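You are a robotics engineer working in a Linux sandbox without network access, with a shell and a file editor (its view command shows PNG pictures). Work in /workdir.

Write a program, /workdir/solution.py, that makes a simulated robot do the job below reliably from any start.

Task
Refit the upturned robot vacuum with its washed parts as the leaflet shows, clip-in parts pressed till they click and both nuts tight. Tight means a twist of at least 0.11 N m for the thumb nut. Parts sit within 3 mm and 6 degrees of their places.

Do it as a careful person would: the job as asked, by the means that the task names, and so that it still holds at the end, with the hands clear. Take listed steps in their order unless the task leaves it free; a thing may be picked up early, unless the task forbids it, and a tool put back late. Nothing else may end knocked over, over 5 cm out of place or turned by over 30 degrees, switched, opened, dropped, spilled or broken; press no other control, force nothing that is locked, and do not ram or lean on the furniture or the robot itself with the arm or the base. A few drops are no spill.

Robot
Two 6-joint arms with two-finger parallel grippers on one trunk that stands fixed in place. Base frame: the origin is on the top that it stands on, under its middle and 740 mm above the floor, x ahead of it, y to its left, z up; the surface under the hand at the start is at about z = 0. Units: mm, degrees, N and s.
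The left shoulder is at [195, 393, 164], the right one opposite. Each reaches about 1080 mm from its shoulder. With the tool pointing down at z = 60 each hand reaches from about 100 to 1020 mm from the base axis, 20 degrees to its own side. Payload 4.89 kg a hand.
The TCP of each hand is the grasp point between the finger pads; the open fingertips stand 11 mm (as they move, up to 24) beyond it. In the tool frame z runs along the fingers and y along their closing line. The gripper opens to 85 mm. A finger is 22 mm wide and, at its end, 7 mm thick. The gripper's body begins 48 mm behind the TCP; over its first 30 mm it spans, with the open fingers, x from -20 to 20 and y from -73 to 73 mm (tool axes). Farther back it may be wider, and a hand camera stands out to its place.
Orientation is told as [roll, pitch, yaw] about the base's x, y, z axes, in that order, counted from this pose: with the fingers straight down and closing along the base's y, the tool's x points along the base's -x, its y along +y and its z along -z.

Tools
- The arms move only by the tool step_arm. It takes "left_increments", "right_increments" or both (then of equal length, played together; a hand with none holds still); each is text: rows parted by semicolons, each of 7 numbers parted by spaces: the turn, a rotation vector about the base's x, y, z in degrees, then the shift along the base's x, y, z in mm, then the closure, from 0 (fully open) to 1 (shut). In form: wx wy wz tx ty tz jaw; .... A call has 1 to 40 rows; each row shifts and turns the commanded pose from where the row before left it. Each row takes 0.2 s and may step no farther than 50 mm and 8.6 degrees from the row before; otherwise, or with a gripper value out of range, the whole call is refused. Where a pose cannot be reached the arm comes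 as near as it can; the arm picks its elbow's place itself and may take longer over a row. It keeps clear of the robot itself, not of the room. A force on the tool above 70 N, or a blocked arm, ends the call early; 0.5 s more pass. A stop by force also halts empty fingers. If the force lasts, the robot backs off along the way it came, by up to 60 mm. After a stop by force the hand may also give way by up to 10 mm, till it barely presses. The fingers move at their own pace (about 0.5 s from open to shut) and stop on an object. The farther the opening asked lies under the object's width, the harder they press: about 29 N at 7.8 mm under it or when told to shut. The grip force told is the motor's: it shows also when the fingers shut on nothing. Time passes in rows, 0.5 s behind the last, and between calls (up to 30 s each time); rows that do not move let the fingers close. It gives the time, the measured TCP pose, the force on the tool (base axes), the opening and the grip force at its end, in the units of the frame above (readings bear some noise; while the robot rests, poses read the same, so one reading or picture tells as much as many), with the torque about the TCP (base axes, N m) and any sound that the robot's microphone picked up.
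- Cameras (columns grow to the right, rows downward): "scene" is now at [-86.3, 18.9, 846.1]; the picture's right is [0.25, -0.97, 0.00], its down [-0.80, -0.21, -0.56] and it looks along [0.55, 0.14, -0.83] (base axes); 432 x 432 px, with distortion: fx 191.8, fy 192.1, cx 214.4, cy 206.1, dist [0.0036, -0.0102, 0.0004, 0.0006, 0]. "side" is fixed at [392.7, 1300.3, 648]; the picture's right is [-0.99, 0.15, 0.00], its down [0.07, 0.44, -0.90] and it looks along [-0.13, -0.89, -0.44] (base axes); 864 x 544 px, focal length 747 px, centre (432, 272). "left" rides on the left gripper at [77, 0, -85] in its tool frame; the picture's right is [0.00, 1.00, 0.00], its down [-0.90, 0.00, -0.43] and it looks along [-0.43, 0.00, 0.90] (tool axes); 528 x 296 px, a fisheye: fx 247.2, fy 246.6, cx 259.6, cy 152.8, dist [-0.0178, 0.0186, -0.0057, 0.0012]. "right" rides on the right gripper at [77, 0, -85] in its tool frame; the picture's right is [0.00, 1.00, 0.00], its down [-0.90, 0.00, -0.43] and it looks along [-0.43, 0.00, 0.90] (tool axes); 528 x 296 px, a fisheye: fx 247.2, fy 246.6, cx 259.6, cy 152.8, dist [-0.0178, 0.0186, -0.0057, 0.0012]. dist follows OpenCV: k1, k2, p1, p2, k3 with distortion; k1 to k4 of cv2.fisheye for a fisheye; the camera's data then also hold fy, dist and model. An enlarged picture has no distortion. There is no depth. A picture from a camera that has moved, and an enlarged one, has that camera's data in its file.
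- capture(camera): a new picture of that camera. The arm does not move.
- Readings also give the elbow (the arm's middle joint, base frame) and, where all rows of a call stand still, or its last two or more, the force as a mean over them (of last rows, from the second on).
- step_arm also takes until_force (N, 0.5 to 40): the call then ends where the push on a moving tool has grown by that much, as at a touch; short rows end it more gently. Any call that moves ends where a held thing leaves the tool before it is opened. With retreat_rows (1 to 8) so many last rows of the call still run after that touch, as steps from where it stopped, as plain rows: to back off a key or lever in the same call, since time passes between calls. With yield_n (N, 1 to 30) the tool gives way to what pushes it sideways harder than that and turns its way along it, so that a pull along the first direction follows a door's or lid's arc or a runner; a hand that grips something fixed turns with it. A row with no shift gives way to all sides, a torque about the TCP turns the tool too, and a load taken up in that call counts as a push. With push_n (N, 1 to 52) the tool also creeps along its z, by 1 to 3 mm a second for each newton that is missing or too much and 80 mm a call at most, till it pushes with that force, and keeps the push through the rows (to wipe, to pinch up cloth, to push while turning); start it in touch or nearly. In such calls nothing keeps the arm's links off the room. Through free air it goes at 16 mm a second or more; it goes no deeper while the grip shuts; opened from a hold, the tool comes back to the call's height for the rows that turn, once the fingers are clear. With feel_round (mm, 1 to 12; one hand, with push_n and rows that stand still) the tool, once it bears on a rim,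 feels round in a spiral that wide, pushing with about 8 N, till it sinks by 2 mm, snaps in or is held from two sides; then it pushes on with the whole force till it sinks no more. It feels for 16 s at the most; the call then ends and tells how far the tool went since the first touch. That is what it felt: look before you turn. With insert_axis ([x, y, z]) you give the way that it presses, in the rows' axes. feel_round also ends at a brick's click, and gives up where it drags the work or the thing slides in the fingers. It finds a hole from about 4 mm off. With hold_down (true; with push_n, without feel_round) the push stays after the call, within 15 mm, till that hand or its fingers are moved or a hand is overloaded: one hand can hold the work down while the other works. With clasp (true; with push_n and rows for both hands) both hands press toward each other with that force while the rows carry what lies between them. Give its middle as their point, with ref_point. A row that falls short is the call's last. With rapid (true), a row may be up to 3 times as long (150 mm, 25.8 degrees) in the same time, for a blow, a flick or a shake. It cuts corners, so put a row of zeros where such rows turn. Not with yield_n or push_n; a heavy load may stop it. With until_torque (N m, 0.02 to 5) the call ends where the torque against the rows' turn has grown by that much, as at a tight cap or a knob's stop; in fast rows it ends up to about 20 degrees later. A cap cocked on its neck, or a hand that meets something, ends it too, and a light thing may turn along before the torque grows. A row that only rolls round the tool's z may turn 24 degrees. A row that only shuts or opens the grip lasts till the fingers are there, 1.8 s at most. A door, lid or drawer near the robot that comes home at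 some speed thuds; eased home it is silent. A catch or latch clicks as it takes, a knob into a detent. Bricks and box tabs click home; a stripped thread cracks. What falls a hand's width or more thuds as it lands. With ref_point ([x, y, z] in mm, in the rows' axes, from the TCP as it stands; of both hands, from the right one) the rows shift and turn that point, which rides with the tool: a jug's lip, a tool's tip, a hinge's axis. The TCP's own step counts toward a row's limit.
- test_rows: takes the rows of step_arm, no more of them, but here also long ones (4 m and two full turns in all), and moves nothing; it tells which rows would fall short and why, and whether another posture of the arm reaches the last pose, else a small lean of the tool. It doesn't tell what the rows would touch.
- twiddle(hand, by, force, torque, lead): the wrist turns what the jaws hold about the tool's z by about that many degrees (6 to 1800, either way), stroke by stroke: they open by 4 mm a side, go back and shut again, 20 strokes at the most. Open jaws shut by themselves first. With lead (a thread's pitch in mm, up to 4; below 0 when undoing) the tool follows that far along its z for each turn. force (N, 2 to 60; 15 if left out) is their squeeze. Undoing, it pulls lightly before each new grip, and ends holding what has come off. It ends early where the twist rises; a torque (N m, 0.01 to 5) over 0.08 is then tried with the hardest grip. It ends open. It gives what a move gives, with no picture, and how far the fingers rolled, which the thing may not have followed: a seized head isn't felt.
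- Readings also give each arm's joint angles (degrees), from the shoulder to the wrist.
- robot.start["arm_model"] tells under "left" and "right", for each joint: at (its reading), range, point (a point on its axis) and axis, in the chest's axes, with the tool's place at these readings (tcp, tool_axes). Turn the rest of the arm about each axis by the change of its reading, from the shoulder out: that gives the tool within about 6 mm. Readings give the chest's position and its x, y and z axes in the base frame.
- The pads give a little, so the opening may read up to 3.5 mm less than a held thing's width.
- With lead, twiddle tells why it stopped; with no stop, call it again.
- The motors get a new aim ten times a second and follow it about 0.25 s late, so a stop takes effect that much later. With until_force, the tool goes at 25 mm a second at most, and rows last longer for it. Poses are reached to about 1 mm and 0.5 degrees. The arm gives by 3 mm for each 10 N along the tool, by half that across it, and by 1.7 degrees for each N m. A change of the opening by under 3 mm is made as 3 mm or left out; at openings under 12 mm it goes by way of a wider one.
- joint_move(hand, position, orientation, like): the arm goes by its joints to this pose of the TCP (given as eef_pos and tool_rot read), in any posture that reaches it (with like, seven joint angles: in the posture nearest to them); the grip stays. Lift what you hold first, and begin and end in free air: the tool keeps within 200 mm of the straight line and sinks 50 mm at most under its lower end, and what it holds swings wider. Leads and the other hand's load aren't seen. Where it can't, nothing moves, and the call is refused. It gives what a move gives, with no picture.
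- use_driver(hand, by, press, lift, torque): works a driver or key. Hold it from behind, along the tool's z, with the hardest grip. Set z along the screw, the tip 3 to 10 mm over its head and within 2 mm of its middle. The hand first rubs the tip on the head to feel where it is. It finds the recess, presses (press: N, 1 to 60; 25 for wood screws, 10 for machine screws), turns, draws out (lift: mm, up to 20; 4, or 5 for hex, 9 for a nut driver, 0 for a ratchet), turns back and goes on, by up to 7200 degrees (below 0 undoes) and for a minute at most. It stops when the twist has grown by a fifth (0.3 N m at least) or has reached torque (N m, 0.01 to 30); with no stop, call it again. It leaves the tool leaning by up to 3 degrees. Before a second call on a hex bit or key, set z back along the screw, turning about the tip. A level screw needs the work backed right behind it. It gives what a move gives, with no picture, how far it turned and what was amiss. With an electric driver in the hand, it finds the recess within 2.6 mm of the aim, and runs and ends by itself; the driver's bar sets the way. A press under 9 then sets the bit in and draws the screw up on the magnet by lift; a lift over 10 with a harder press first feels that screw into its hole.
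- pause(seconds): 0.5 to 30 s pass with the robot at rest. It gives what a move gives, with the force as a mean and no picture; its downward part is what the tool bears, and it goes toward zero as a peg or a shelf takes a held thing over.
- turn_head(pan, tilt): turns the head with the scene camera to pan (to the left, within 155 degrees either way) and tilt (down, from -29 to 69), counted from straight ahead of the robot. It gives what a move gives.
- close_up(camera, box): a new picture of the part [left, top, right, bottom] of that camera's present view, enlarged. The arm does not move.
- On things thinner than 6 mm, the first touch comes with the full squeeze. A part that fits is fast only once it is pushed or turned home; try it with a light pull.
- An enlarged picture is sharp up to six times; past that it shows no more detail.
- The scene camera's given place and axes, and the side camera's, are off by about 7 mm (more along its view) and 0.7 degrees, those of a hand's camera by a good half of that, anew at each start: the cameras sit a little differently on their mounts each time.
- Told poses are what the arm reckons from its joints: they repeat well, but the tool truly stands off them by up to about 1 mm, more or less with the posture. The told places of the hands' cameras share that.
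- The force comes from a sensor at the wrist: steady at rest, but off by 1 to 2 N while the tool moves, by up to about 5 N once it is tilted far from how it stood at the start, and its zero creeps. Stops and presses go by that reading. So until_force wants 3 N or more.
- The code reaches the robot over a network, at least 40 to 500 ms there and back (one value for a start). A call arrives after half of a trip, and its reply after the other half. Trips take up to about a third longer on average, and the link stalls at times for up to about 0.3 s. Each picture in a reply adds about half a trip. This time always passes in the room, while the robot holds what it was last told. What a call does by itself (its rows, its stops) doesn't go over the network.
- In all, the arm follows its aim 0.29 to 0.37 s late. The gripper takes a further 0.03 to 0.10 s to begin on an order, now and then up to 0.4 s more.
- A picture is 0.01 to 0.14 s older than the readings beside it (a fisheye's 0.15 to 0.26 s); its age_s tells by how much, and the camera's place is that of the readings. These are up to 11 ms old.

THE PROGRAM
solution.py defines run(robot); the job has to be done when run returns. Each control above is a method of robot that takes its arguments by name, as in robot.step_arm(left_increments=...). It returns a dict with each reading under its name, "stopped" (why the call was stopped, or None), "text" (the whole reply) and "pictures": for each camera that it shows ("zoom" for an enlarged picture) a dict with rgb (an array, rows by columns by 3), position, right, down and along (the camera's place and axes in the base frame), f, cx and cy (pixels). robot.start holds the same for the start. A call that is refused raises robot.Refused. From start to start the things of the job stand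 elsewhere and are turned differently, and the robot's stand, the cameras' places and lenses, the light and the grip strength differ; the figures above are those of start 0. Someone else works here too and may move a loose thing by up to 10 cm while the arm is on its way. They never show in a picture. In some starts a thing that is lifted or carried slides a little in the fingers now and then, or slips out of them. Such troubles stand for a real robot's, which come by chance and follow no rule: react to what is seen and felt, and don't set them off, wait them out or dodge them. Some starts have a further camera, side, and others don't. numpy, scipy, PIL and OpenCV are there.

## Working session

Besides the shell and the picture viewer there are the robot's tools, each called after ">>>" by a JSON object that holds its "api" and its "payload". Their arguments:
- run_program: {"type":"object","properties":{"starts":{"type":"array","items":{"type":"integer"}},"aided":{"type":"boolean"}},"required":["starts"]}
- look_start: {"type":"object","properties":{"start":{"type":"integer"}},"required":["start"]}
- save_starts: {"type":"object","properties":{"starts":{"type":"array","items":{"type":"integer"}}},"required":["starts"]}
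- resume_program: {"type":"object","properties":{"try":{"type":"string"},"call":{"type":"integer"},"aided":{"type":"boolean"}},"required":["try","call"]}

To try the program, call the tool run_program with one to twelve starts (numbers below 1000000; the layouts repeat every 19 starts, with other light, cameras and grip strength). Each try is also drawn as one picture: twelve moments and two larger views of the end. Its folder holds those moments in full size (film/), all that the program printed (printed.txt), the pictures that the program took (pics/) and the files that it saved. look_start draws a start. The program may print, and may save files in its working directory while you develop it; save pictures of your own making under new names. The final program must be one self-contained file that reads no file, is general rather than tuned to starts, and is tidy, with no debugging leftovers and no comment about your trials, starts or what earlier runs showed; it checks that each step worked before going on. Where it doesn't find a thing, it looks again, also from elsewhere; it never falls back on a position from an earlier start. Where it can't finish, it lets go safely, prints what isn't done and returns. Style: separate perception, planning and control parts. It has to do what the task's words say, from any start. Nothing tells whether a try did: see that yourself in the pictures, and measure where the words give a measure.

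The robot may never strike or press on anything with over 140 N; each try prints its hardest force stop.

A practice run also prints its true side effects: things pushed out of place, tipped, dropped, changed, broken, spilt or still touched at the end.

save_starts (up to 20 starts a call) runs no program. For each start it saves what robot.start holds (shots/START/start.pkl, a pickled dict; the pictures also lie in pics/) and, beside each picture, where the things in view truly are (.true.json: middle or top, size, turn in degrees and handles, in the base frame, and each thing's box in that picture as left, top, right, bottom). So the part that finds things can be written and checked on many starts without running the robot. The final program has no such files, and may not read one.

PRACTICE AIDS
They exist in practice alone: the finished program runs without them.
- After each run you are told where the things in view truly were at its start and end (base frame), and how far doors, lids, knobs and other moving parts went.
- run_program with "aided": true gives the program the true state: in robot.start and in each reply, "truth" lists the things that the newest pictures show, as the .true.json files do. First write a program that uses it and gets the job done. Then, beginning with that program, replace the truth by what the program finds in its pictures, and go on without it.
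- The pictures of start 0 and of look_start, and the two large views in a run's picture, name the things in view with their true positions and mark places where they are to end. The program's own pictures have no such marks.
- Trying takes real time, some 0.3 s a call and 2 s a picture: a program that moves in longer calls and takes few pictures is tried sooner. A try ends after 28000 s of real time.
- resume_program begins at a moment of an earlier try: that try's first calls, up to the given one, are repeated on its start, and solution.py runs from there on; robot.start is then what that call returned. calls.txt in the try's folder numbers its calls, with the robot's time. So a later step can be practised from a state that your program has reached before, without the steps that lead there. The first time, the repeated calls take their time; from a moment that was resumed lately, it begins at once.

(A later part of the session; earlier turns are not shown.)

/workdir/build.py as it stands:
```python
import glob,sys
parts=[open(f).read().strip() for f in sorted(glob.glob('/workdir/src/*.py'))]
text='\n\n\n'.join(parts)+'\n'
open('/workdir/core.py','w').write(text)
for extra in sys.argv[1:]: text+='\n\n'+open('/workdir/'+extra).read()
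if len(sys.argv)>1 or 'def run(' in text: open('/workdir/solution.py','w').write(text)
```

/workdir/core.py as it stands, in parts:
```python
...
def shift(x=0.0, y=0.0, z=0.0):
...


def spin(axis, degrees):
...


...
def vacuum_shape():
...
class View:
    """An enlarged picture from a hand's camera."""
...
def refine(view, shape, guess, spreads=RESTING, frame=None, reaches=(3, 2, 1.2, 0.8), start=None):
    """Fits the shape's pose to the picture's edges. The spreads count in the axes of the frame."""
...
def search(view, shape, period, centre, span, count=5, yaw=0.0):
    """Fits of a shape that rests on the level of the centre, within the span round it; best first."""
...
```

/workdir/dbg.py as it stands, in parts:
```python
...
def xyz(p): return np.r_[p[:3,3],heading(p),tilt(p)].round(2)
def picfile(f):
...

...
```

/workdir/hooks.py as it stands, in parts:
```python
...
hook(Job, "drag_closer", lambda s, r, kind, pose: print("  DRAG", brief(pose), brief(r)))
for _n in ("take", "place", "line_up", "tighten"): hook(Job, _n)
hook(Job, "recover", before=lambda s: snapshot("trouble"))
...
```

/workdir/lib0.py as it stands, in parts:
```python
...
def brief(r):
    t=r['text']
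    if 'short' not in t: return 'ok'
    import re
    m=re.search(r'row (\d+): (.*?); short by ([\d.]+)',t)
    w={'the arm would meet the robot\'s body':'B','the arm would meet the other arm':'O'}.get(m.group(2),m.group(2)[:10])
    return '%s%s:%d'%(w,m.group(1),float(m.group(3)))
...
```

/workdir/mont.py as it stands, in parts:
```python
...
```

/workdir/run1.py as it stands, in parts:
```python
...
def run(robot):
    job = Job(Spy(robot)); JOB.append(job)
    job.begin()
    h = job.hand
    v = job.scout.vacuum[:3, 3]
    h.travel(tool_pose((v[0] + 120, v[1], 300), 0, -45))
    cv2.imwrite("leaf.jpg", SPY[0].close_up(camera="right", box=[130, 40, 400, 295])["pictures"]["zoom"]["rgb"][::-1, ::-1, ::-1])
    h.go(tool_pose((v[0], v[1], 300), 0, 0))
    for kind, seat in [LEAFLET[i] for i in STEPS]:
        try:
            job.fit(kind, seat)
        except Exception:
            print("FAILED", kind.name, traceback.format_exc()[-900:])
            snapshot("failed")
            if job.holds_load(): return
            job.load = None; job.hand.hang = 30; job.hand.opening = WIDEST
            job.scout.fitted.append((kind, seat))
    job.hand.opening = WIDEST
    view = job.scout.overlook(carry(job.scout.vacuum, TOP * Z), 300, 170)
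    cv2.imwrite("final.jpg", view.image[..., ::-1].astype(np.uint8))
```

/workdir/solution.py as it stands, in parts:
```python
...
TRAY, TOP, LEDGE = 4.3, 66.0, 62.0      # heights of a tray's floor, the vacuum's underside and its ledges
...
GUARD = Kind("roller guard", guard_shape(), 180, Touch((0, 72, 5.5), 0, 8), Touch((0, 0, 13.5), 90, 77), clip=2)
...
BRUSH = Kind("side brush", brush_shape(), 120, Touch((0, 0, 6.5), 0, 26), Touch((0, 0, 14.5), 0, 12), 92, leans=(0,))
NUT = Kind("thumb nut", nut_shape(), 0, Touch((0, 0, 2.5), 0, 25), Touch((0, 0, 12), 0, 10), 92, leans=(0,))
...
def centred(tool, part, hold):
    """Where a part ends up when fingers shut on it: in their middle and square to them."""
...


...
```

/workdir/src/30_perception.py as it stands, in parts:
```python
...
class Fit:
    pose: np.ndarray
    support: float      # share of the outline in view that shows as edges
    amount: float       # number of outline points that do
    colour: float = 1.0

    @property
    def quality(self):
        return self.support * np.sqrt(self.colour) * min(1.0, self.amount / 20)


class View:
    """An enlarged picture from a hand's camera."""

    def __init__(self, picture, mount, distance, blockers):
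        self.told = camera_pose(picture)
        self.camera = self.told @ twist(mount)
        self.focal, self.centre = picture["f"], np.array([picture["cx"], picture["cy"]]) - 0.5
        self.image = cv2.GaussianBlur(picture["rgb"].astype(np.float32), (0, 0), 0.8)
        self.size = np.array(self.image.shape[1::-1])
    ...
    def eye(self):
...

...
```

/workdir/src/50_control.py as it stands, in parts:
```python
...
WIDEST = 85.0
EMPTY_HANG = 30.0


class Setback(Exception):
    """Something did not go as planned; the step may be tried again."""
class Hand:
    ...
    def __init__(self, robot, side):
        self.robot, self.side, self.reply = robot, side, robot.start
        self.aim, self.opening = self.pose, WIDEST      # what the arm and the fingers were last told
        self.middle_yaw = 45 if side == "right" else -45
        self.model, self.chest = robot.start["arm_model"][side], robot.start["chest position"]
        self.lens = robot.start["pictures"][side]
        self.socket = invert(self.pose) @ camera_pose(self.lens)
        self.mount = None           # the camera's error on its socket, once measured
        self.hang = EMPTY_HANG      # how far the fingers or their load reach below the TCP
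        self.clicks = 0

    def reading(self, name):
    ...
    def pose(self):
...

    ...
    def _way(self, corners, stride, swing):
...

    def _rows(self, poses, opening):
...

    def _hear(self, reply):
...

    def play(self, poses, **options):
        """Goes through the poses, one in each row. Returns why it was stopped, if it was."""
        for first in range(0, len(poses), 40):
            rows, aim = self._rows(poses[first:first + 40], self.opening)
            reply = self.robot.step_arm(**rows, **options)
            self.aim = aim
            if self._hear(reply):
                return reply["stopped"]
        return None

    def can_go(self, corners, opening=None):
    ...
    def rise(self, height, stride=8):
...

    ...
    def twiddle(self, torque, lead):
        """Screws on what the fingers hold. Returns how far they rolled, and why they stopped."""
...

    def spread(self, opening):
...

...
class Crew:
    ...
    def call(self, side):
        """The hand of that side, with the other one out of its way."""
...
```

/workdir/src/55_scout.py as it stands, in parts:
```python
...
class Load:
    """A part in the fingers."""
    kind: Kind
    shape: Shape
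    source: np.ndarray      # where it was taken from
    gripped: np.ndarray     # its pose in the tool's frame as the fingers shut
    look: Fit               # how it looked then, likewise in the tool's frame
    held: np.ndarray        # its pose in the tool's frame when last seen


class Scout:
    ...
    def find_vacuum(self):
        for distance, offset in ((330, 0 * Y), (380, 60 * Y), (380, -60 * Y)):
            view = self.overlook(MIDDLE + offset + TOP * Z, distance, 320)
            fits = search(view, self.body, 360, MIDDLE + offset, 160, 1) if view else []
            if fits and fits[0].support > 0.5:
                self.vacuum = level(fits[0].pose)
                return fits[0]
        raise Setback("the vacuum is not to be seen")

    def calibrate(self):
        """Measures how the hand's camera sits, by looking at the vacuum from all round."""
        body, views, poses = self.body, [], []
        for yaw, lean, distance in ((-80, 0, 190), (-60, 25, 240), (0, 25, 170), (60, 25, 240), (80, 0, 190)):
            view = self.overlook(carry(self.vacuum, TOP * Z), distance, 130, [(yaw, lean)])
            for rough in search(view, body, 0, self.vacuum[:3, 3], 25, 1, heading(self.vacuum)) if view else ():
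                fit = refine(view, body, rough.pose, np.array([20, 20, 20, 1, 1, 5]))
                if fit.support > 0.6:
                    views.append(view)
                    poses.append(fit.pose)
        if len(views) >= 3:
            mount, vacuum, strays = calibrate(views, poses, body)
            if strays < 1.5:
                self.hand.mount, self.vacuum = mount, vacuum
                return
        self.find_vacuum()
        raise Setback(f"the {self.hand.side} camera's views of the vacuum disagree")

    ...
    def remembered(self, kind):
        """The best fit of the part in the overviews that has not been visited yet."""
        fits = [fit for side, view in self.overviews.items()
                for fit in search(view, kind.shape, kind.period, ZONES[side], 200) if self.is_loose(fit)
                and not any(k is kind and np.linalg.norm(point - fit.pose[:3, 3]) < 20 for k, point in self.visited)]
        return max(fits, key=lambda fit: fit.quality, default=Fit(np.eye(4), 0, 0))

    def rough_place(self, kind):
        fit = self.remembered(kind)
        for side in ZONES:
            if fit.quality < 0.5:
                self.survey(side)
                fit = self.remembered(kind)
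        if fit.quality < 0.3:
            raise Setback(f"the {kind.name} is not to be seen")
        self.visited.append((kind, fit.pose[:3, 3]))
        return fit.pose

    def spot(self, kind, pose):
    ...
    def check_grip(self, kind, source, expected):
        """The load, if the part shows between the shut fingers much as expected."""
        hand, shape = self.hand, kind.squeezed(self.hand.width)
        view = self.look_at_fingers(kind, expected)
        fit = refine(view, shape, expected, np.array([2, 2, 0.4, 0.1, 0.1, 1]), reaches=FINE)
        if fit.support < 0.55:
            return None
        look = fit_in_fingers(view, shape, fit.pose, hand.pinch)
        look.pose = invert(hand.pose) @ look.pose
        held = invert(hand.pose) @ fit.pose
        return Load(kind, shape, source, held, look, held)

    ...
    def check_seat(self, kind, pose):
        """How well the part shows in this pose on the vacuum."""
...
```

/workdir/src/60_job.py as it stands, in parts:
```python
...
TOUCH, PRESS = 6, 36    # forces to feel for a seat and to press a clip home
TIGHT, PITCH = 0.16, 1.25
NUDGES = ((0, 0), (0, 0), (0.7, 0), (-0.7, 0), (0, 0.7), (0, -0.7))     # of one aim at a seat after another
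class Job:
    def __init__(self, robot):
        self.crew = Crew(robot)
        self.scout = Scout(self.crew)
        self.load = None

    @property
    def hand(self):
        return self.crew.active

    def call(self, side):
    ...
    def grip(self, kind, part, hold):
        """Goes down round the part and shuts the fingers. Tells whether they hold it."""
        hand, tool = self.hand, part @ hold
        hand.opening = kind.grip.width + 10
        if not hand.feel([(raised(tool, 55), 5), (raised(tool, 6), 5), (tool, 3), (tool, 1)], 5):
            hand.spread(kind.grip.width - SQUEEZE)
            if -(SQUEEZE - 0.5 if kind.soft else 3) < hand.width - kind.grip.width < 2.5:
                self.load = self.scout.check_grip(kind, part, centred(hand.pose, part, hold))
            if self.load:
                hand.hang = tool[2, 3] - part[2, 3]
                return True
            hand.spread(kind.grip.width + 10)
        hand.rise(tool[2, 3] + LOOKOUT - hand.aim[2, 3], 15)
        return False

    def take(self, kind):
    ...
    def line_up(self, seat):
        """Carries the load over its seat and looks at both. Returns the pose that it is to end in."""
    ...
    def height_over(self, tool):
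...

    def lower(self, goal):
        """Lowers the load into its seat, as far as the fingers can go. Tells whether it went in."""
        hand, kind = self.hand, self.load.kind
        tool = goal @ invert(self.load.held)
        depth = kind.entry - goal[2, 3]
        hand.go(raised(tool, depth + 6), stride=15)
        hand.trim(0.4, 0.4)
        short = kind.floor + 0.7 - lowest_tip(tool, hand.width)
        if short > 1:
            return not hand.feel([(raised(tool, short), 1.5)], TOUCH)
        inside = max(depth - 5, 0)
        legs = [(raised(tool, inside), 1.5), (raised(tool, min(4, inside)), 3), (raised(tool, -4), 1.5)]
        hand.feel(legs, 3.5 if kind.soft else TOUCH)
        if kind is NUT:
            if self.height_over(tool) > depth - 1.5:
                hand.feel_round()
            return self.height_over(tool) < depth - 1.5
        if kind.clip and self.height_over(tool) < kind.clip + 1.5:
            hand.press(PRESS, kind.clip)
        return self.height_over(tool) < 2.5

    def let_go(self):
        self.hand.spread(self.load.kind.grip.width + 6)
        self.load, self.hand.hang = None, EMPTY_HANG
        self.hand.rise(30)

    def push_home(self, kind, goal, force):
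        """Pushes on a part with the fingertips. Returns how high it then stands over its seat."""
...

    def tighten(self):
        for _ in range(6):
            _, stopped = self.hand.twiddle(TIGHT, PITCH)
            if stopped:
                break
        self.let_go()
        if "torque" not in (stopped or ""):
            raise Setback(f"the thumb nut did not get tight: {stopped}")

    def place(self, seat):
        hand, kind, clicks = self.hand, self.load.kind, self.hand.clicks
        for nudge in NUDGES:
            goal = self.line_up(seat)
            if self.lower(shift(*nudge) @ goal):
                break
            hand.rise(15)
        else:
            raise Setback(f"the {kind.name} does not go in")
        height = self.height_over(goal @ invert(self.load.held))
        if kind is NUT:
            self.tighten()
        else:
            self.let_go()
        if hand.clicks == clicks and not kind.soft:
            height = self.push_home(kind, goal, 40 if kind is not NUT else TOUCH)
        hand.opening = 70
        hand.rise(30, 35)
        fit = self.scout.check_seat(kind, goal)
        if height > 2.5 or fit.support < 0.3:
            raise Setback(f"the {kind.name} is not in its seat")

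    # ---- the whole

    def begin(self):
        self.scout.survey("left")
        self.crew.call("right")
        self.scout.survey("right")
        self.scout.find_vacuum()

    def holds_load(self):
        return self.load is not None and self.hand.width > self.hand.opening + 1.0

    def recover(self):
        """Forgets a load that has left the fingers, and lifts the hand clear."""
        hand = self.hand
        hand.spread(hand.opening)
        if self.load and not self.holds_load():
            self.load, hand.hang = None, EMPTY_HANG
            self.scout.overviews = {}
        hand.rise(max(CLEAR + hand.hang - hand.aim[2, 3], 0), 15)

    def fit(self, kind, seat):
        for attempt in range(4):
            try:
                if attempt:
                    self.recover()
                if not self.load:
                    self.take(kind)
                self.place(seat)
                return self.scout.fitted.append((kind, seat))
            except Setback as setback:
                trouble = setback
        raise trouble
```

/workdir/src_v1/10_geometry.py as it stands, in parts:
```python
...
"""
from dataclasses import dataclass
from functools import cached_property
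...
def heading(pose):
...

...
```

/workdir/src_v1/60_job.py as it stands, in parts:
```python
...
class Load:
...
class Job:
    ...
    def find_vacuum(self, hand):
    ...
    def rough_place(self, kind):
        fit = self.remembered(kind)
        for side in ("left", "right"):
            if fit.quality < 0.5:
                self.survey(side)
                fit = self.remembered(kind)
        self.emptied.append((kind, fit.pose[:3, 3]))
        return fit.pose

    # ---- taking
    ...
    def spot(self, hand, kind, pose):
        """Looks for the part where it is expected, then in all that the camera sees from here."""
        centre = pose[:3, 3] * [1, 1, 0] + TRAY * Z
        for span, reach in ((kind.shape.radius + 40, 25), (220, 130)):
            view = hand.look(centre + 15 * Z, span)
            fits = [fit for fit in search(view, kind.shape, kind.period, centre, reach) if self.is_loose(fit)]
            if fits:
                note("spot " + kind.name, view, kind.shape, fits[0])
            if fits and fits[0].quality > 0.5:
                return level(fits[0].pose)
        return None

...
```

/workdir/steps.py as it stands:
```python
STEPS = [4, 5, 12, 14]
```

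View /workdir/start0/pics/000_scene.png

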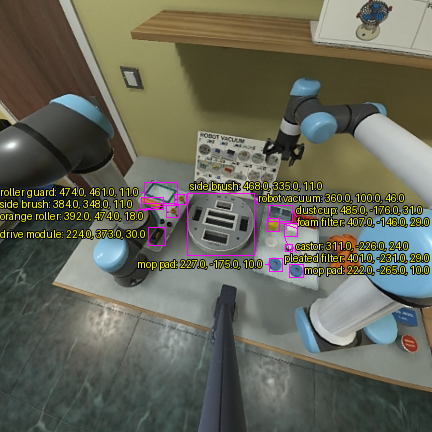

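```bash
cd /workdir && python3 build.py >/dev/null; grep -n close_up runs/017_start1/calls.txt | head -12; ls runs/017_start1/pics | grep zoom | head -24
cat > t_cal.py <<'E'
from dbg import *
import time
run='runs/017_start1'
files=sorted(glob.glob(run+'/pics/*_zoom.png'))[3:8]
body=vacuum_shape()
vac=shift(356.2,97.6,1.5)@spin(Z,-0.2)
for f in files:
    p=picfile(f[:-4])
    d=np.linalg.norm(np.array(p['position'])-[356,97,66])
    v=View(p,np.zeros(6),d,[])
    for dz in (-8,-4,0,4,8):
        t=time.time()
        r=search(v,body,0,vac[:3,3]+dz*Z,25,1,-0.2)[0]
        fit=refine(v,body,r.pose,np.array([20,20,20,1,1,5]))
        print(f[-12:],dz,xyz(r.pose),round(r.support,2),xyz(fit.pose),round(fit.support,2),round(time.time()-t,1))
E
python3 t_cal.py
```

```text
3:3 2.5 s close_up
8:8 14.4 s close_up
11:11 18.2 s close_up
13:13 32.9 s close_up
21:21 66.2 s close_up
24:24 69.4 s close_up
27:27 73.5 s close_up
30:30 77.6 s close_up
33:33 80.9 s close_up
36:36 85.3 s close_up
37:37 96.4 s close_up
42:42 109.6 s close_up
003_zoom.json
003_zoom.png
009_zoom.json
009_zoom.png
013_zoom.json
013_zoom.png
016_zoom.json
016_zoom.png
027_zoom.json
027_zoom.png
031_zoom.json
031_zoom.png
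034_zoom.json
034_zoom.png
038_zoom.json
038_zoom.png
042_zoom.json
042_zoom.png
045_zoom.json
045_zoom.png
046_zoom.json
046_zoom.png
053_zoom.json
053_zoom.pngTraceback (most recent call last):
  File "/workdir/t_cal.py", line 13, in <module>
    r=search(v,body,0,vac[:3,3]+dz*Z,25,1,-0.2)[0]
      ~~~~~~~~~~~~~~~~~~~~~~~~~~~~~~~~~~~~~~~~~^^^
IndexError: list index out of range
```

```bash
cd /workdir && sed -i 's/\[3:8\]/[4:9]/' t_cal.py && python3 t_cal.py
```

```text
027_zoom.png -8 [361.03 101.94  -5.5    0.03   0.08] 0.96 [361.03 101.94  -5.49   0.02   0.09] 0.96 0.2
027_zoom.png -4 [361.03 101.95  -5.46   0.03   0.09] 0.96 [361.03 101.94  -5.49   0.02   0.09] 0.96 0.2
027_zoom.png 0 [363.12 100.38   1.07  -0.05   0.32] 0.41 [363.85 100.72   0.21   0.04   1.38] 0.48 0.2
027_zoom.png 4 [363.61  99.1    5.49  -0.34   0.71] 0.4 [363.81  98.44   4.61  -0.15   1.89] 0.42 0.2
027_zoom.png 8 [366.    98.66  10.98  -0.37   0.57] 0.4 [366.46  99.28  11.65  -0.33   1.36] 0.43 0.2
031_zoom.png -8 [359.25 104.55  -4.29   0.05   0.15] 0.91 [359.24 104.54  -4.26   0.05   0.16] 0.92 0.3
031_zoom.png -4 [359.26 104.53  -4.22   0.05   0.13] 0.92 [359.24 104.54  -4.26   0.05   0.16] 0.92 0.2
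031_zoom.png 0 [359.28 104.5   -4.15   0.05   0.13] 0.92 [359.24 104.54  -4.26   0.05   0.16] 0.92 0.2
031_zoom.png 4 [363.68 100.03   4.68  -0.04   0.47] 0.37 [363.76  99.85   5.28  -0.08   1.16] 0.4 0.2
031_zoom.png 8 [364.    97.11  10.1    0.06   0.29] 0.4 [363.48  95.7   11.01   0.09   2.13] 0.46 0.2
034_zoom.png -8 [356.22 101.71  -4.51   0.02   0.21] 0.89 [356.23 101.7   -4.51   0.01   0.21] 0.89 0.2
034_zoom.png -4 [356.23 101.7   -4.49   0.01   0.2 ] 0.89 [356.23 101.7   -4.51   0.02   0.21] 0.89 0.2
034_zoom.png 0 [359.24  98.11   0.37  -0.57   1.08] 0.43 [359.43  98.78   0.56  -0.67   1.7 ] 0.48 0.2
034_zoom.png 4 [360.86 107.39   4.42  -0.18   0.46] 0.37 [361.22 106.53   3.47   0.2    2.01] 0.42 0.2
034_zoom.png 8 [363.67  94.83  10.82   0.13   0.59] 0.35 [363.66  94.01  11.09   0.3    1.47] 0.34 0.2
038_zoom.png -8 [356.79  97.17  -4.83   0.     0.22] 0.92 [356.79  97.16  -4.81   0.     0.24] 0.92 0.3
038_zoom.png -4 [356.8   97.19  -4.76   0.     0.2 ] 0.92 [356.79  97.16  -4.81   0.     0.24] 0.92 0.2
038_zoom.png 0 [355.64  98.93  -1.41  -0.16   0.83] 0.52 [356.79  97.16  -4.81   0.     0.23] 0.92 0.2
038_zoom.png 4 [360.96  94.61   5.18   0.01   0.82] 0.4 [361.44  94.54   5.46   0.1    1.67] 0.4 0.2
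038_zoom.png 8 [361.33  94.65   9.11  -0.49   0.17] 0.34 [361.13  94.42   9.01  -0.52   0.49] 0.35 0.2
042_zoom.png -8 [358.18  98.78  -6.1    0.01   0.18] 0.95 [358.18  98.77  -6.09   0.     0.2 ] 0.95 0.2
042_zoom.png -4 [357.12  98.6   -4.24  -0.26   0.81] 0.66 [358.18  98.77  -6.1    0.01   0.2 ] 0.95 0.2
042_zoom.png 0 [354.72 100.14   0.31  -0.27   1.22] 0.52 [354.69  99.87  -0.21  -0.47   2.09] 0.59 0.1
042_zoom.png 4 [358.04 100.11   5.45  -0.4    0.16] 0.4 [357.88 100.79   4.74  -0.38   0.69] 0.39 0.2
042_zoom.png 8 [346.8   97.34   8.85  -0.45   0.75] 0.39 [346.94  97.24   8.76  -0.43   1.2 ] 0.39 0.2
```

```bash
cd /workdir && python3 - <<'E'
import re
def sub(f, a, b, n=1):
    s=open(f).read(); assert s.count(a)>=1, (f,a); open(f,'w').write(s.replace(a,b) if n==0 else s.replace(a,b,n))
f='src/10_geometry.py'
sub(f,'from dataclasses import dataclass','import re\nfrom dataclasses import dataclass')
f='src/50_control.py'
sub(f,'''        self.hang = EMPTY_HANG      # how far the fingers or their load reach below the TCP
        self.clicks = 0
''','''        self.load, self.clicks = None, 0
''')
sub(f,'''    @property
    def pinch(self):''','''    @property
    def hang(self):
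        """How far the fingers or their load reach below the TCP."""
        return self.load.hang if self.load else 30.0

    @property
    def pinch(self):''')
sub(f,'EMPTY_HANG = 30.0\n','')
sub(f,'''        for first in range(0, len(poses), 40):
            rows, aim = self._rows(poses[first:first + 40], self.opening)
            reply = self.robot.step_arm(**rows, **options)
            self.aim = aim
            if self._hear(reply):
                return reply["stopped"]
        return None
''','''        while poses:
            rows, aim = self._rows(poses[:40], self.opening)
            reply = self.robot.step_arm(**rows, **options)
            self.aim = aim
            stopped = self._hear(reply)
            if not stopped:
                poses = poses[40:]
            elif "left the tool" not in stopped:
                return stopped
            elif self.load:
                raise Setback(f"the {self.load.kind.name} slipped in the fingers")
            else:       # fingertips that push on a part can pass for a grip
                row = int(re.search(r"row (\\d+)", stopped + " row 1").group(1))
                poses = self._way(poses[row:row + 1], 10, 4) + poses[row + 1:]
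        return None
''')
f='src/55_scout.py'
sub(f,'''    held: np.ndarray        # its pose in the tool's frame when last seen
''','''    held: np.ndarray        # its pose in the tool's frame when last seen
    hang: float             # how far it reaches below the TCP
''')
sub(f,'return Load(kind, shape, source, held, look, held)','return Load(kind, shape, source, held, look, held, hand.pose[2, 3] - source[2, 3])')
sub(f,'''        for distance, offset in ((330, 0 * Y), (380, 60 * Y), (380, -60 * Y)):''','''        for distance, offset in ((330, 0 * Y), (380, 60 * Y + 6 * Z), (380, -60 * Y - 6 * Z)):''')
sub(f,'''            for rough in search(view, body, 0, self.vacuum[:3, 3], 25, 1, heading(self.vacuum)) if view else ():
                fit = refine(view, body, rough.pose, np.array([20, 20, 20, 1, 1, 5]))
                if fit.support > 0.6:
                    views.append(view)
                    poses.append(fit.pose)
''','''            fits = [refine(view, body, rough.pose, np.array([20, 20, 20, 1, 1, 5]))
                    for height in (range(-12, 13, 4) if view else ())
                    for rough in search(view, body, 0, np.r_[self.vacuum[:2, 3], height], 25, 1, heading(self.vacuum))]
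            fit = max(fits, key=lambda fit: fit.support, default=NOTHING)
            if fit.support > 0.65:
                views.append(view)
                poses.append(fit.pose)
''')
sub(f,'default=Fit(np.eye(4), 0, 0))','default=NOTHING)')
sub(f,'''        self.visited.append((kind, fit.pose[:3, 3]))
        return fit.pose
''','''        return fit.pose
''')
sub(f,'''        centre = pose[:3, 3] * [1, 1, 0] + TRAY * Z
''','''        self.visited.append((kind, pose[:3, 3]))
        centre = pose[:3, 3] * [1, 1, 0] + TRAY * Z
''')
f='src/30_perception.py'
sub(f,'''class View:''','''NOTHING = Fit(np.eye(4), 0, 0)


class View:''')
f='src/60_job.py'
s=open(f).read()
s=s.replace('''        self.load = None

    @property
    def hand(self):
        return self.crew.active
''','''        self.resting = None     # the pose of a part that has been let go in its seat

    @property
    def hand(self):
        return self.crew.active

    @property
    def load(self):
        return self.hand.load
''')
s=s.replace('''                self.load = self.scout.check_grip(kind, part, centred(hand.pose, part, hold))
            if self.load:
                hand.hang = tool[2, 3] - part[2, 3]
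                return True''','''                hand.load = self.scout.check_grip(kind, part, centred(hand.pose, part, hold))
            if hand.load:
                return True''')
s=s.replace('''        if kind.clip and self.height_over(tool) < kind.clip + 1.5:''','''        if kind.clip and kind is not GUARD and self.height_over(tool) < kind.clip + 1.5:''')
s=s.replace('''        self.hand.spread(self.load.kind.grip.width + 6)
        self.load, self.hand.hang = None, EMPTY_HANG
        self.hand.rise(30)
''','''        load, self.hand.load = self.load, None
        self.hand.spread(load.kind.grip.width + 6)
        self.hand.rise(30)
''')
a=s.index('    def tighten(self):'); b=s.index('    # ---- the whole')
s=s[:a]+'''    def tighten(self):
        for _ in range(6):
            _, stopped = self.hand.twiddle(TIGHT, PITCH)
            if stopped:
                break
        self.let_go()
        if "torque" not in (stopped or ""):
            raise Setback(f"the thumb nut did not get tight: {stopped}")

    def put_in(self, seat):
        hand, kind = self.hand, self.load.kind
        for nudge in NUDGES:
            goal = self.line_up(seat)
            self.clicks = hand.clicks
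            if self.lower(shift(*nudge) @ goal):
                break
            hand.rise(15)
        else:
            raise Setback(f"the {kind.name} does not go in")
        self.resting = goal
        if kind is NUT:
            self.tighten()
        else:
            self.let_go()

    def secure(self, kind):
        hand, goal, height = self.hand, self.resting, 0
        if kind.clip:
            for force in (40, 40, 40):
                if hand.clicks == self.clicks:
                    height = self.push_home(kind, goal, force)
            if hand.clicks == self.clicks:
                raise Setback(f"the {kind.name} does not click")
        elif not kind.soft and kind is not BRUSH:
            height = self.push_home(kind, goal, 40 if kind is not NUT else TOUCH)
        hand.opening = 70
        hand.rise(30, 35)
        fit = self.scout.check_seat(kind, goal)
        if height > 2.5 or fit.support < 0.3:
            raise Setback(f"the {kind.name} is not in its seat")

'''+s[b:]
s=s.replace('''        self.scout.find_vacuum()

    def holds_load''','''        self.scout.find_vacuum()
        self.call("right")

    def holds_load''')
s=s.replace('''            self.load, hand.hang = None, EMPTY_HANG
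            self.scout.overviews = {}''','''            hand.load = None
            self.scout.overviews = {}''')
a=s.index('    def fit(self, kind, seat):')
s=s[:a]+'''    def fit(self, kind, seat):
        self.resting = None
        for attempt in range(3):
            try:
                if attempt:
                    self.recover()
                if self.resting is None:
                    if not self.load:
                        self.take(kind)
                    self.put_in(seat)
                self.secure(kind)
                return self.scout.fitted.append((kind, seat))
            except Setback as setback:
                trouble = setback
        raise trouble
'''
open(f,'w').write(s)
sub('hooks.py','("take", "place", "line_up", "tighten")','("take", "put_in", "secure", "line_up", "tighten")')
sub('run1.py','job.load = None; job.hand.hang = 30;','job.hand.load = None;')
E
echo "STEPS = list(range(20))" > steps.py; python3 build.py dev.py hooks.py run1.py steps.py; python3 -c "import ast;ast.parse(open('solution.py').read())"; python3 -c "import solution"; grep -n "EMPTY_HANG\|self.load =" src/*.py; sed -n 60,85p src/50_control.py; grep -n "left the tool" runs/017_start0/log.txt | cut -c1-600
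```

```text
    def _hear(self, reply):
        self.reply = reply
        self.clicks += any(sound in reply.get("heard", "") for sound in ("snap", "click"))
        if reply["stopped"]:
            self.aim = self.pose
        return reply["stopped"]

    def play(self, poses, **options):
        """Goes through the poses, one in each row. Returns why it was stopped, if it was."""
        while poses:
            rows, aim = self._rows(poses[:40], self.opening)
            reply = self.robot.step_arm(**rows, **options)
            self.aim = aim
            stopped = self._hear(reply)
            if not stopped:
                poses = poses[40:]
            elif "left the tool" not in stopped:
                return stopped
            elif self.load:
                raise Setback(f"the {self.load.kind.name} slipped in the fingers")
            else:       # fingertips that push on a part can pass for a grip
                row = int(re.search(r"row (\d+)", stopped + " row 1").group(1))
                poses = self._way(poses[row:row + 1], 10, 4) + poses[row + 1:]
        return None

118:   -> time: 126.4 | left_eef_pos: [360.9, 99.8, 90.6] | left_tool_rot: [0.0, 0.0, 89.7] | left_wrist_force: [0.9, -0.3, 2.2] | left_wrist_torque: [0.01, 0.12, 0.0] | left_grip_width: 77.8 | left_grip_force: 0.1 | left_joint angles: [29.0, 2.9, 0.0, 127.9, 130.8, 90.0, 118.8] | left_elbow: [75.0, 404.0, 588.0] | left joints allow a turn about the tool's z of: [290.0, -50.0] | stopped in row 1 (left hand): the held thing left the tool; the commanded pose is now the measured one
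242:   -> time: 244.7 | right_eef_pos: [449.2, 11.8, 127.7] | right_tool_rot: [0.3, -0.1, -0.1] | right_wrist_force: [-0.2, -0.7, -0.3] | right_wrist_torque: [0.1, -0.03, -0.04] | right_grip_width: 11.5 | right_grip_force: 0.0 | right_joint angles: [34.6, 17.4, 0.0, 103.3, 121.0, 89.8, 34.7] | right_elbow: [161.1, -341.9, 570.0] | right joints allow a turn about the tool's z of: [140.0, -210.0] | stopped in row 4 (right hand): the held thing left the tool; the commanded pose is now the measured one
```

>>> {"api": "run_program", "payload": {"starts": [2,3,5,6,7,8,9,10,11,12,13,18]}}

```text
start 2: the program ran to its end; ended at 2118 s after 832 calls; force stops 1, the hardest at 77 N; side effects: none; picture: runs/018_start2/film.png
truly, at the start (base frame, mm): robot vacuum middle [360.0, 150.0, 46.0], turned -90.0 degrees; battery pack middle [273.0, 540.0, 28.0], turned -87.0 degrees; orange roller middle [391.0, 510.0, 18.0], turned -87.0 degrees; green roller middle [336.0, 508.0, 18.0], turned -87.0 degrees; side brush middle [494.0, 390.0, 11.0], turned -87.0 degrees; side brush middle [409.0, 386.0, 11.0], turned -87.0 degrees; dust cup middle [500.0, -130.0, 31.0], turned -93.0 degrees; foam filter middle [421.0, -102.0, 29.0], turned -93.0 degrees; pleated filter middle [418.0, -187.0, 29.0], turned -93.0 degrees; mop pad middle [243.0, -134.0, 10.0], turned -93.0 degrees; mop pad middle [239.0, -224.0, 10.0], turned -93.0 degrees; battery cover middle [215.0, 533.0, 12.0], turned -87.0 degrees; drive module middle [244.0, 444.0, 30.0], turned -87.0 degrees; drive module middle [247.0, 378.0, 30.0], turned -87.0 degrees; castor middle [328.0, -183.0, 24.0], turned -93.0 degrees; roller guard middle [474.0, 514.0, 11.0], turned -87.0 degrees
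truly, at the end (base frame, mm): robot vacuum middle [350.0, 199.0, 46.0], turned -107.0 degrees; battery pack middle [424.0, 176.0, 48.0], turned -107.0 degrees; orange roller middle [369.0, 194.0, 63.0], turned -107.0 degrees; green roller middle [329.0, 206.0, 63.0], turned -107.0 degrees; side brush middle [469.0, 256.0, 73.0], turned -108.0 degrees; side brush middle [416.0, 86.0, 73.0], turned -107.0 degrees; dust cup middle [260.0, 229.0, 51.0], turned -107.0 degrees; foam filter middle [268.0, 253.0, 53.0], turned -107.0 degrees; pleated filter middle [254.0, 208.0, 82.0], turned 132.0 degrees; mop pad middle [303.0, 316.0, 81.0], turned 156.0 degrees; mop pad middle [246.0, 130.0, 81.0], turned -19.0 degrees; battery cover middle [425.0, 176.0, 70.0], turned 73.0 degrees; drive module middle [384.0, 306.0, 66.0], turned -107.0 degrees; drive module middle [317.0, 93.0, 66.0], turned -107.0 degrees; castor middle [471.0, 161.0, 70.0], turned -110.0 degrees; roller guard middle [350.0, 199.0, 69.0], turned -107.0 degrees
.2 s0.97 n71 c0.73
   off [ 0.12  0.12  0.38  0.   -0.17 -0.  ]
== mop pad (-79, -97, 74) #766 t=1957
  [172] rough mop pad [ 239.6 -223.5    4.3   -0. ] tilt 0.0 s0.82 n95 c0.82
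  [173] spot mop pad [ 238.6 -223.9    4.5   -0. ] tilt 0.0 s0.81 n94 c0.75
  grip by right yaw -0 lean 0
  [174] gripped mop pad [ 238.6 -223.4    4.5   -0.2] tilt 0.1 s0.78 n73 c0.45
   width 53.9 grip 24.3 vs expected [ 0.09  0.51  0.02 -0.01  0.01  0.  ] loose [ 0.17  0.03 -0.16 -0.15  0.28  0.  ] s0.78
  [175] held mop pad [281.9  72.6 121.9  89.9] tilt 0.0 s0.79 n77 c0.53
   slide [ 0.16 -0.86 -0.12  0.07 -0.3  -0.  ] width 53.9 
  [176] anchor [360.7 149.5   0.3  -0.3] tilt 0.0 s0.88 n165 c0.80
    feel 6 True #783 [-0.5 -0.5  1.  -0.  -0.1  0.2] [0.3, 0.4, 0.8] 53.9
  lower -> True
    feel 6 True #788 [ -1.    0.4  12.8  -0.2  -0.3 -89.6] [0.0, -0.1, 1.1] 27.9
    feel 40 True #789 [ -0.9   0.8  12.9  -0.3  -0.3 -89.5] [-0.9, 0.3, 3.9] 27.3
  pushed to 0.4
  [177] seated mop pad [282.1  52.2  74.8  89.7] tilt 0.2 s0.81 n95 c0.48
   off [ 0.86 -0.64  0.5  -0.01 -0.22 -0.  ]
== mop pad (-79, 97, 74) #793 t=2013
  [178] rough mop pad [ 244.  -134.8    4.7   -0. ] tilt 0.1 s0.71 n84 c0.87
  [179] spot mop pad [ 242.8 -134.1    4.7   -0. ] tilt 0.0 s0.83 n97 c0.71
  grip by right yaw -0 lean 0
  [180] gripped mop pad [ 242.7 -133.7    4.7    0.2] tilt 0.3 s0.75 n71 c0.44
   width 53.9 grip 29.2 vs expected [ 0.17  0.09  0.   -0.    0.01  0.01] loose [ 0.26  0.02 -0.24 -0.08  0.47  0.  ] s0.77
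  [181] held mop pad [282.1 269.  124.2  90.1] tilt 25.5 s0.96 n60 c0.83
   slide [ -2.1   -0.42  -1.58  -0.23 -25.85  -0.04] width 53.7 SLID
  [182] anchor [360.2 149.1   0.3  -0.2] tilt 0.0 s0.19 n34 c0.80
  [183] vacuum [350.5 199.4  -0.  -17.4] tilt 0.1 s0.73 n422 c0.80
  [184] held mop pad [ 299.4  297.2  122.8 -107.1] tilt 0.5 s0.98 n68 c0.41
   slide [ -1.32   0.17  -1.01  -0.33 -25.93  -0.07] width 53.7 SLID
  [185] anchor [350.5 199.1   0.  -17.5] tilt 0.0 s0.88 n117 c0.80
    feel 6 True #819 [-0.4  0.2  1.2 -0.1  0.1 -0.2] [-0.6, -1.6, 2.1] 53.7
  lower -> True
    feel 6 True #824 [  1.8   7.7  16.  -22.9 -21.6 117.3] [0.1, -0.3, 1.6] 27.5
    feel 40 False #825 [  1.6   8.2  15.6 -23.1 -21.5 117.2] [-4.7, -4.7, 39.9] 29.7
  STOPPED #826 stopped in row 5 (right hand): the held thing left the tool; the commanded pose is now the measured one
  pushed to 0.4
  [186] seated mop pad [ 304.3  316.    74.5 -107.5] tilt 0.2 s0.79 n92 c0.60
   off [ 0.05  0.67  0.54  0.07 -0.23 -0.  ]

start 3: the program ran to its end; ended at 1397 s after 520 calls; force stops 0; side effects: none; picture: runs/018_start3/film.png
truly, at the start (base frame, mm): robot vacuum middle [360.0, 0.0, 46.0], turned -90.0 degrees; battery pack middle [269.0, 398.0, 28.0], turned -89.0 degrees; orange roller middle [387.0, 365.0, 18.0], turned -89.0 degrees; green roller middle [332.0, 364.0, 18.0], turned -89.0 degrees; side brush middle [487.0, 243.0, 11.0], turned -89.0 degrees; side brush middle [402.0, 241.0, 11.0], turned -89.0 degrees; dust cup middle [487.0, -263.0, 31.0], turned -87.0 degrees; foam filter middle [406.0, -243.0, 29.0], turned -87.0 degrees; pleated filter middle [410.0, -328.0, 29.0], turned -87.0 degrees; mop pad middle [231.0, -292.0, 10.0], turned -87.0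 degrees; mop pad middle [236.0, -382.0, 10.0], turned -87.0 degrees; battery cover middle [211.0, 391.0, 12.0], turned -89.0 degrees; drive module middle [238.0, 302.0, 30.0], turned -89.0 degrees; drive module middle [240.0, 236.0, 30.0], turned -89.0 degrees; castor middle [321.0, -333.0, 24.0], turned -87.0 degrees; roller guard middle [470.0, 367.0, 11.0], turned -89.0 degrees
truly, at the end (base frame, mm): robot vacuum middle [359.0, 0.0, 46.0], turned -90.0 degrees; battery pack middle [437.0, 0.0, 48.0], turned -90.0 degrees; orange roller middle [380.0, 1.0, 63.0], turned 90.0 degrees; green roller middle [338.0, 0.0, 63.0], turned -90.0 degrees; side brush middle [456.0, 90.0, 73.0], turned -90.0 degrees; side brush middle [456.0, -88.0, 73.0], turned -89.0 degrees; dust cup middle [266.0, 1.0, 51.0], turned -90.0 degrees; foam filter middle [266.0, 27.0, 53.0], turned 90.0 degrees; pleated filter middle [266.0, -26.0, 53.0], turned 90.0 degrees; mop pad middle [281.0, -98.0, 81.0], turned 3.0 degrees; mop pad middle [281.0, 96.0, 81.0], turned 3.0 degrees; battery cover middle [437.0, 0.0, 70.0], turned -90.0 degrees; drive module middle [359.0, -112.0, 66.0], turned -90.0 degrees; drive module middle [359.0, 112.0, 66.0], turned -90.0 degrees; castor middle [486.0, 0.0, 70.0], turned -87.0 degrees; roller guard middle [359.0, 0.0, 69.0], turned -90.0 degrees
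299.9  97.4 112.1  -0.1] tilt 0.1 s0.95 n51 c0.64
   slide [ 0.32 -0.05  0.22  0.01  0.06 -0.  ] width 17.9 
  [111] anchor [358.6   0.5   0.1  -0. ] tilt 0.0 s0.94 n146 c0.80
    feel 6 True #460 [ 0.5 -0.2  2.3  0.  -0.  -0.1] [0.1, 0.6, 0.6] 17.9
  HEARD #461 snap
    feel 36 True #461 [ 0.8 -0.2  0.3  0.  -0.  -0.1] [0.5, 0.0, 0.1] 17.9
  lower -> True
  [112] seated mop disc [280.4  97.4  49.2  -0. ] tilt 0.1 s0.96 n70 c0.80
   off [ 0.73 -0.12  0.31  0.02 -0.12 -0.  ]
== mop pad (-79, -97, 74) #465 t=1275
  [113] rough mop pad [ 235.7 -288.9    4.1    0. ] tilt 0.0 s0.77 n90 c0.60
  [114] spot mop pad [ 231.2 -293.2    4.3    0. ] tilt 0.0 s0.88 n103 c0.72
  grip by left yaw 0 lean 0
  [115] gripped mop pad [ 231.1 -293.6    4.3    0.1] tilt 0.3 s0.80 n83 c0.25
   width 54.1 grip 37.4 vs expected [ 0.22 -0.33 -0.03 -0.01 -0.   -0.  ] loose [ 0.01  0.01 -0.01 -0.11  0.   -0.  ] s0.80
  [116] held mop pad [279.3 -77.  122.2  89.8] tilt 0.3 s0.78 n81 c0.89
   slide [ 0.02 -0.27  0.11  0.05 -0.   -0.01] width 54.1 
  [117] anchor [359.7  -0.6   0.6  -0.2] tilt 0.0 s0.94 n186 c0.80
    feel 6 True #484 [ 0.3 -0.4  1.   0.   0.2  0.1] [-1.4, 0.0, 0.8] 54.1
  lower -> True
    feel 6 True #489 [  0.3  -1.   14.3   0.    0.2 -90. ] [-1.9, -0.7, 0.3] 27.6
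    feel 40 True #490 [  0.5  -1.4  14.    0.1   0.2 -90. ] [-1.6, 1.0, 1.1] 27.6
  pushed to 1.0
  [118] seated mop pad [280.1 -98.4  74.7  89.8] tilt 0.1 s0.67 n78 c0.72
   off [-0.3  -1.05  0.11  0.01 -0.08 -0.  ]
== mop pad (-79, 97, 74) #493 t=1345
  [119] rough mop pad [ 241.3 -377.     4.4   -0. ] tilt 0.1 s0.72 n86 c0.59
  [120] spot mop pad [ 236.  -382.9    4.3    0. ] tilt 0.0 s0.87 n100 c0.80
  grip by left yaw -0 lean 0
  [121] gripped mop pad [ 236.3 -383.8    4.8   -0.2] tilt 0.1 s0.77 n80 c0.47
   width 54.1 grip 37.0 vs expected [-0.36 -0.47 -0.5  -0.03 -0.02  0.01] loose [ 0.03  0.05 -0.12 -0.55 -0.27 -0.  ] s0.78
  [122] held mop pad [280.7 116.2 121.4  89.7] tilt 0.9 s0.80 n83 c0.76
   slide [ 0.39 -0.04  0.29 -0.09 -0.02 -0.  ] width 54.1 
  [123] anchor [359.6  -0.2   0.3  -0.1] tilt 0.0 s0.90 n167 c0.80
    feel 6 True #507 [ 0.1 -0.2  1.4  0.   0.1 -0.3] [-1.9, 0.1, 0.4] 54.1
  lower -> True
    feel 6 True #512 [  0.8  -0.1  15.    0.2   0.  -89.9] [-2.0, 0.4, 0.8] 27.6
    feel 40 True #513 [  0.9  -0.6  15.1   0.2   0.2 -89.9] [-1.8, 1.2, 2.1] 27.6
  pushed to 1.4
  [124] seated mop pad [281.3  95.7  74.8  89.9] tilt 0.2 s0.75 n87 c0.67
   off [ 0.69 -1.1   0.49  0.02 -0.16 -0.  ]

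start 5: the program ran to its end; ended at 1395 s after 640 calls; force stops 0; side effects: none; picture: runs/018_start5/film.png
truly, at the start (base frame, mm): robot vacuum middle [360.0, 100.0, 46.0], turned -90.0 degrees; battery pack middle [263.0, 495.0, 28.0], turned -91.0 degrees; orange roller middle [379.0, 457.0, 18.0], turned -91.0 degrees; green roller middle [324.0, 458.0, 18.0], turned -91.0 degrees; side brush middle [474.0, 329.0, 11.0], turned -91.0 degrees; side brush middle [389.0, 332.0, 11.0], turned -91.0 degrees; dust cup middle [494.0, -153.0, 31.0], turned -88.0 degrees; foam filter middle [413.0, -131.0, 29.0], turned -88.0 degrees; pleated filter middle [416.0, -216.0, 29.0], turned -88.0 degrees; mop pad middle [237.0, -177.0, 10.0], turned -88.0 degrees; mop pad middle [241.0, -267.0, 10.0], turned -88.0 degrees; battery cover middle [205.0, 491.0, 12.0], turned -91.0 degrees; drive module middle [228.0, 401.0, 30.0], turned -91.0 degrees; drive module middle [226.0, 335.0, 30.0], turned -91.0 degrees; castor middle [326.0, -219.0, 24.0], turned -88.0 degrees; roller guard middle [462.0, 455.0, 11.0], turned -91.0 degrees
truly, at the end (base frame, mm): robot vacuum middle [360.0, 100.0, 46.0], turned -90.0 degrees; battery pack middle [439.0, 98.0, 48.0], turned 89.0 degrees; orange roller middle [380.0, 100.0, 63.0], turned -91.0 degrees; green roller middle [339.0, 100.0, 63.0], turned -90.0 degrees; side brush middle [456.0, 10.0, 73.0], turned -90.0 degrees; side brush middle [456.0, 188.0, 73.0], turned -91.0 degrees; dust cup middle [267.0, 101.0, 51.0], turned -91.0 degrees; foam filter middle [267.0, 127.0, 53.0], turned -91.0 degrees; pleated filter middle [266.0, 74.0, 53.0], turned 89.0 degrees; mop pad middle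 [280.0, 3.0, 81.0], turned 2.0 degrees; mop pad middle [281.0, 197.0, 81.0], turned 1.0 degrees; battery cover middle [438.0, 99.0, 70.0], turned 89.0 degrees; drive module middle [361.0, 212.0, 66.0], turned -90.0 degrees; drive module middle [359.0, -12.0, 66.0], turned -91.0 degrees; castor middle [487.0, 99.0, 70.0], turned -88.0 degrees; roller guard middle [360.0, 100.0, 69.0], turned -90.0 degrees
0.2 196.4 112.3  -0.3] tilt 0.3 s0.90 n47 c0.69
   slide [ 0.38 -0.12 -0.58  0.02  0.27  0.  ] width 18.1 
  [128] anchor [359.8  99.4   0.8  -0.4] tilt 0.0 s0.91 n146 c0.80
    feel 6 True #578 [ 0.2  0.1  1.5 -0.1 -0.   0.1] [0.2, 0.3, 0.8] 18.1
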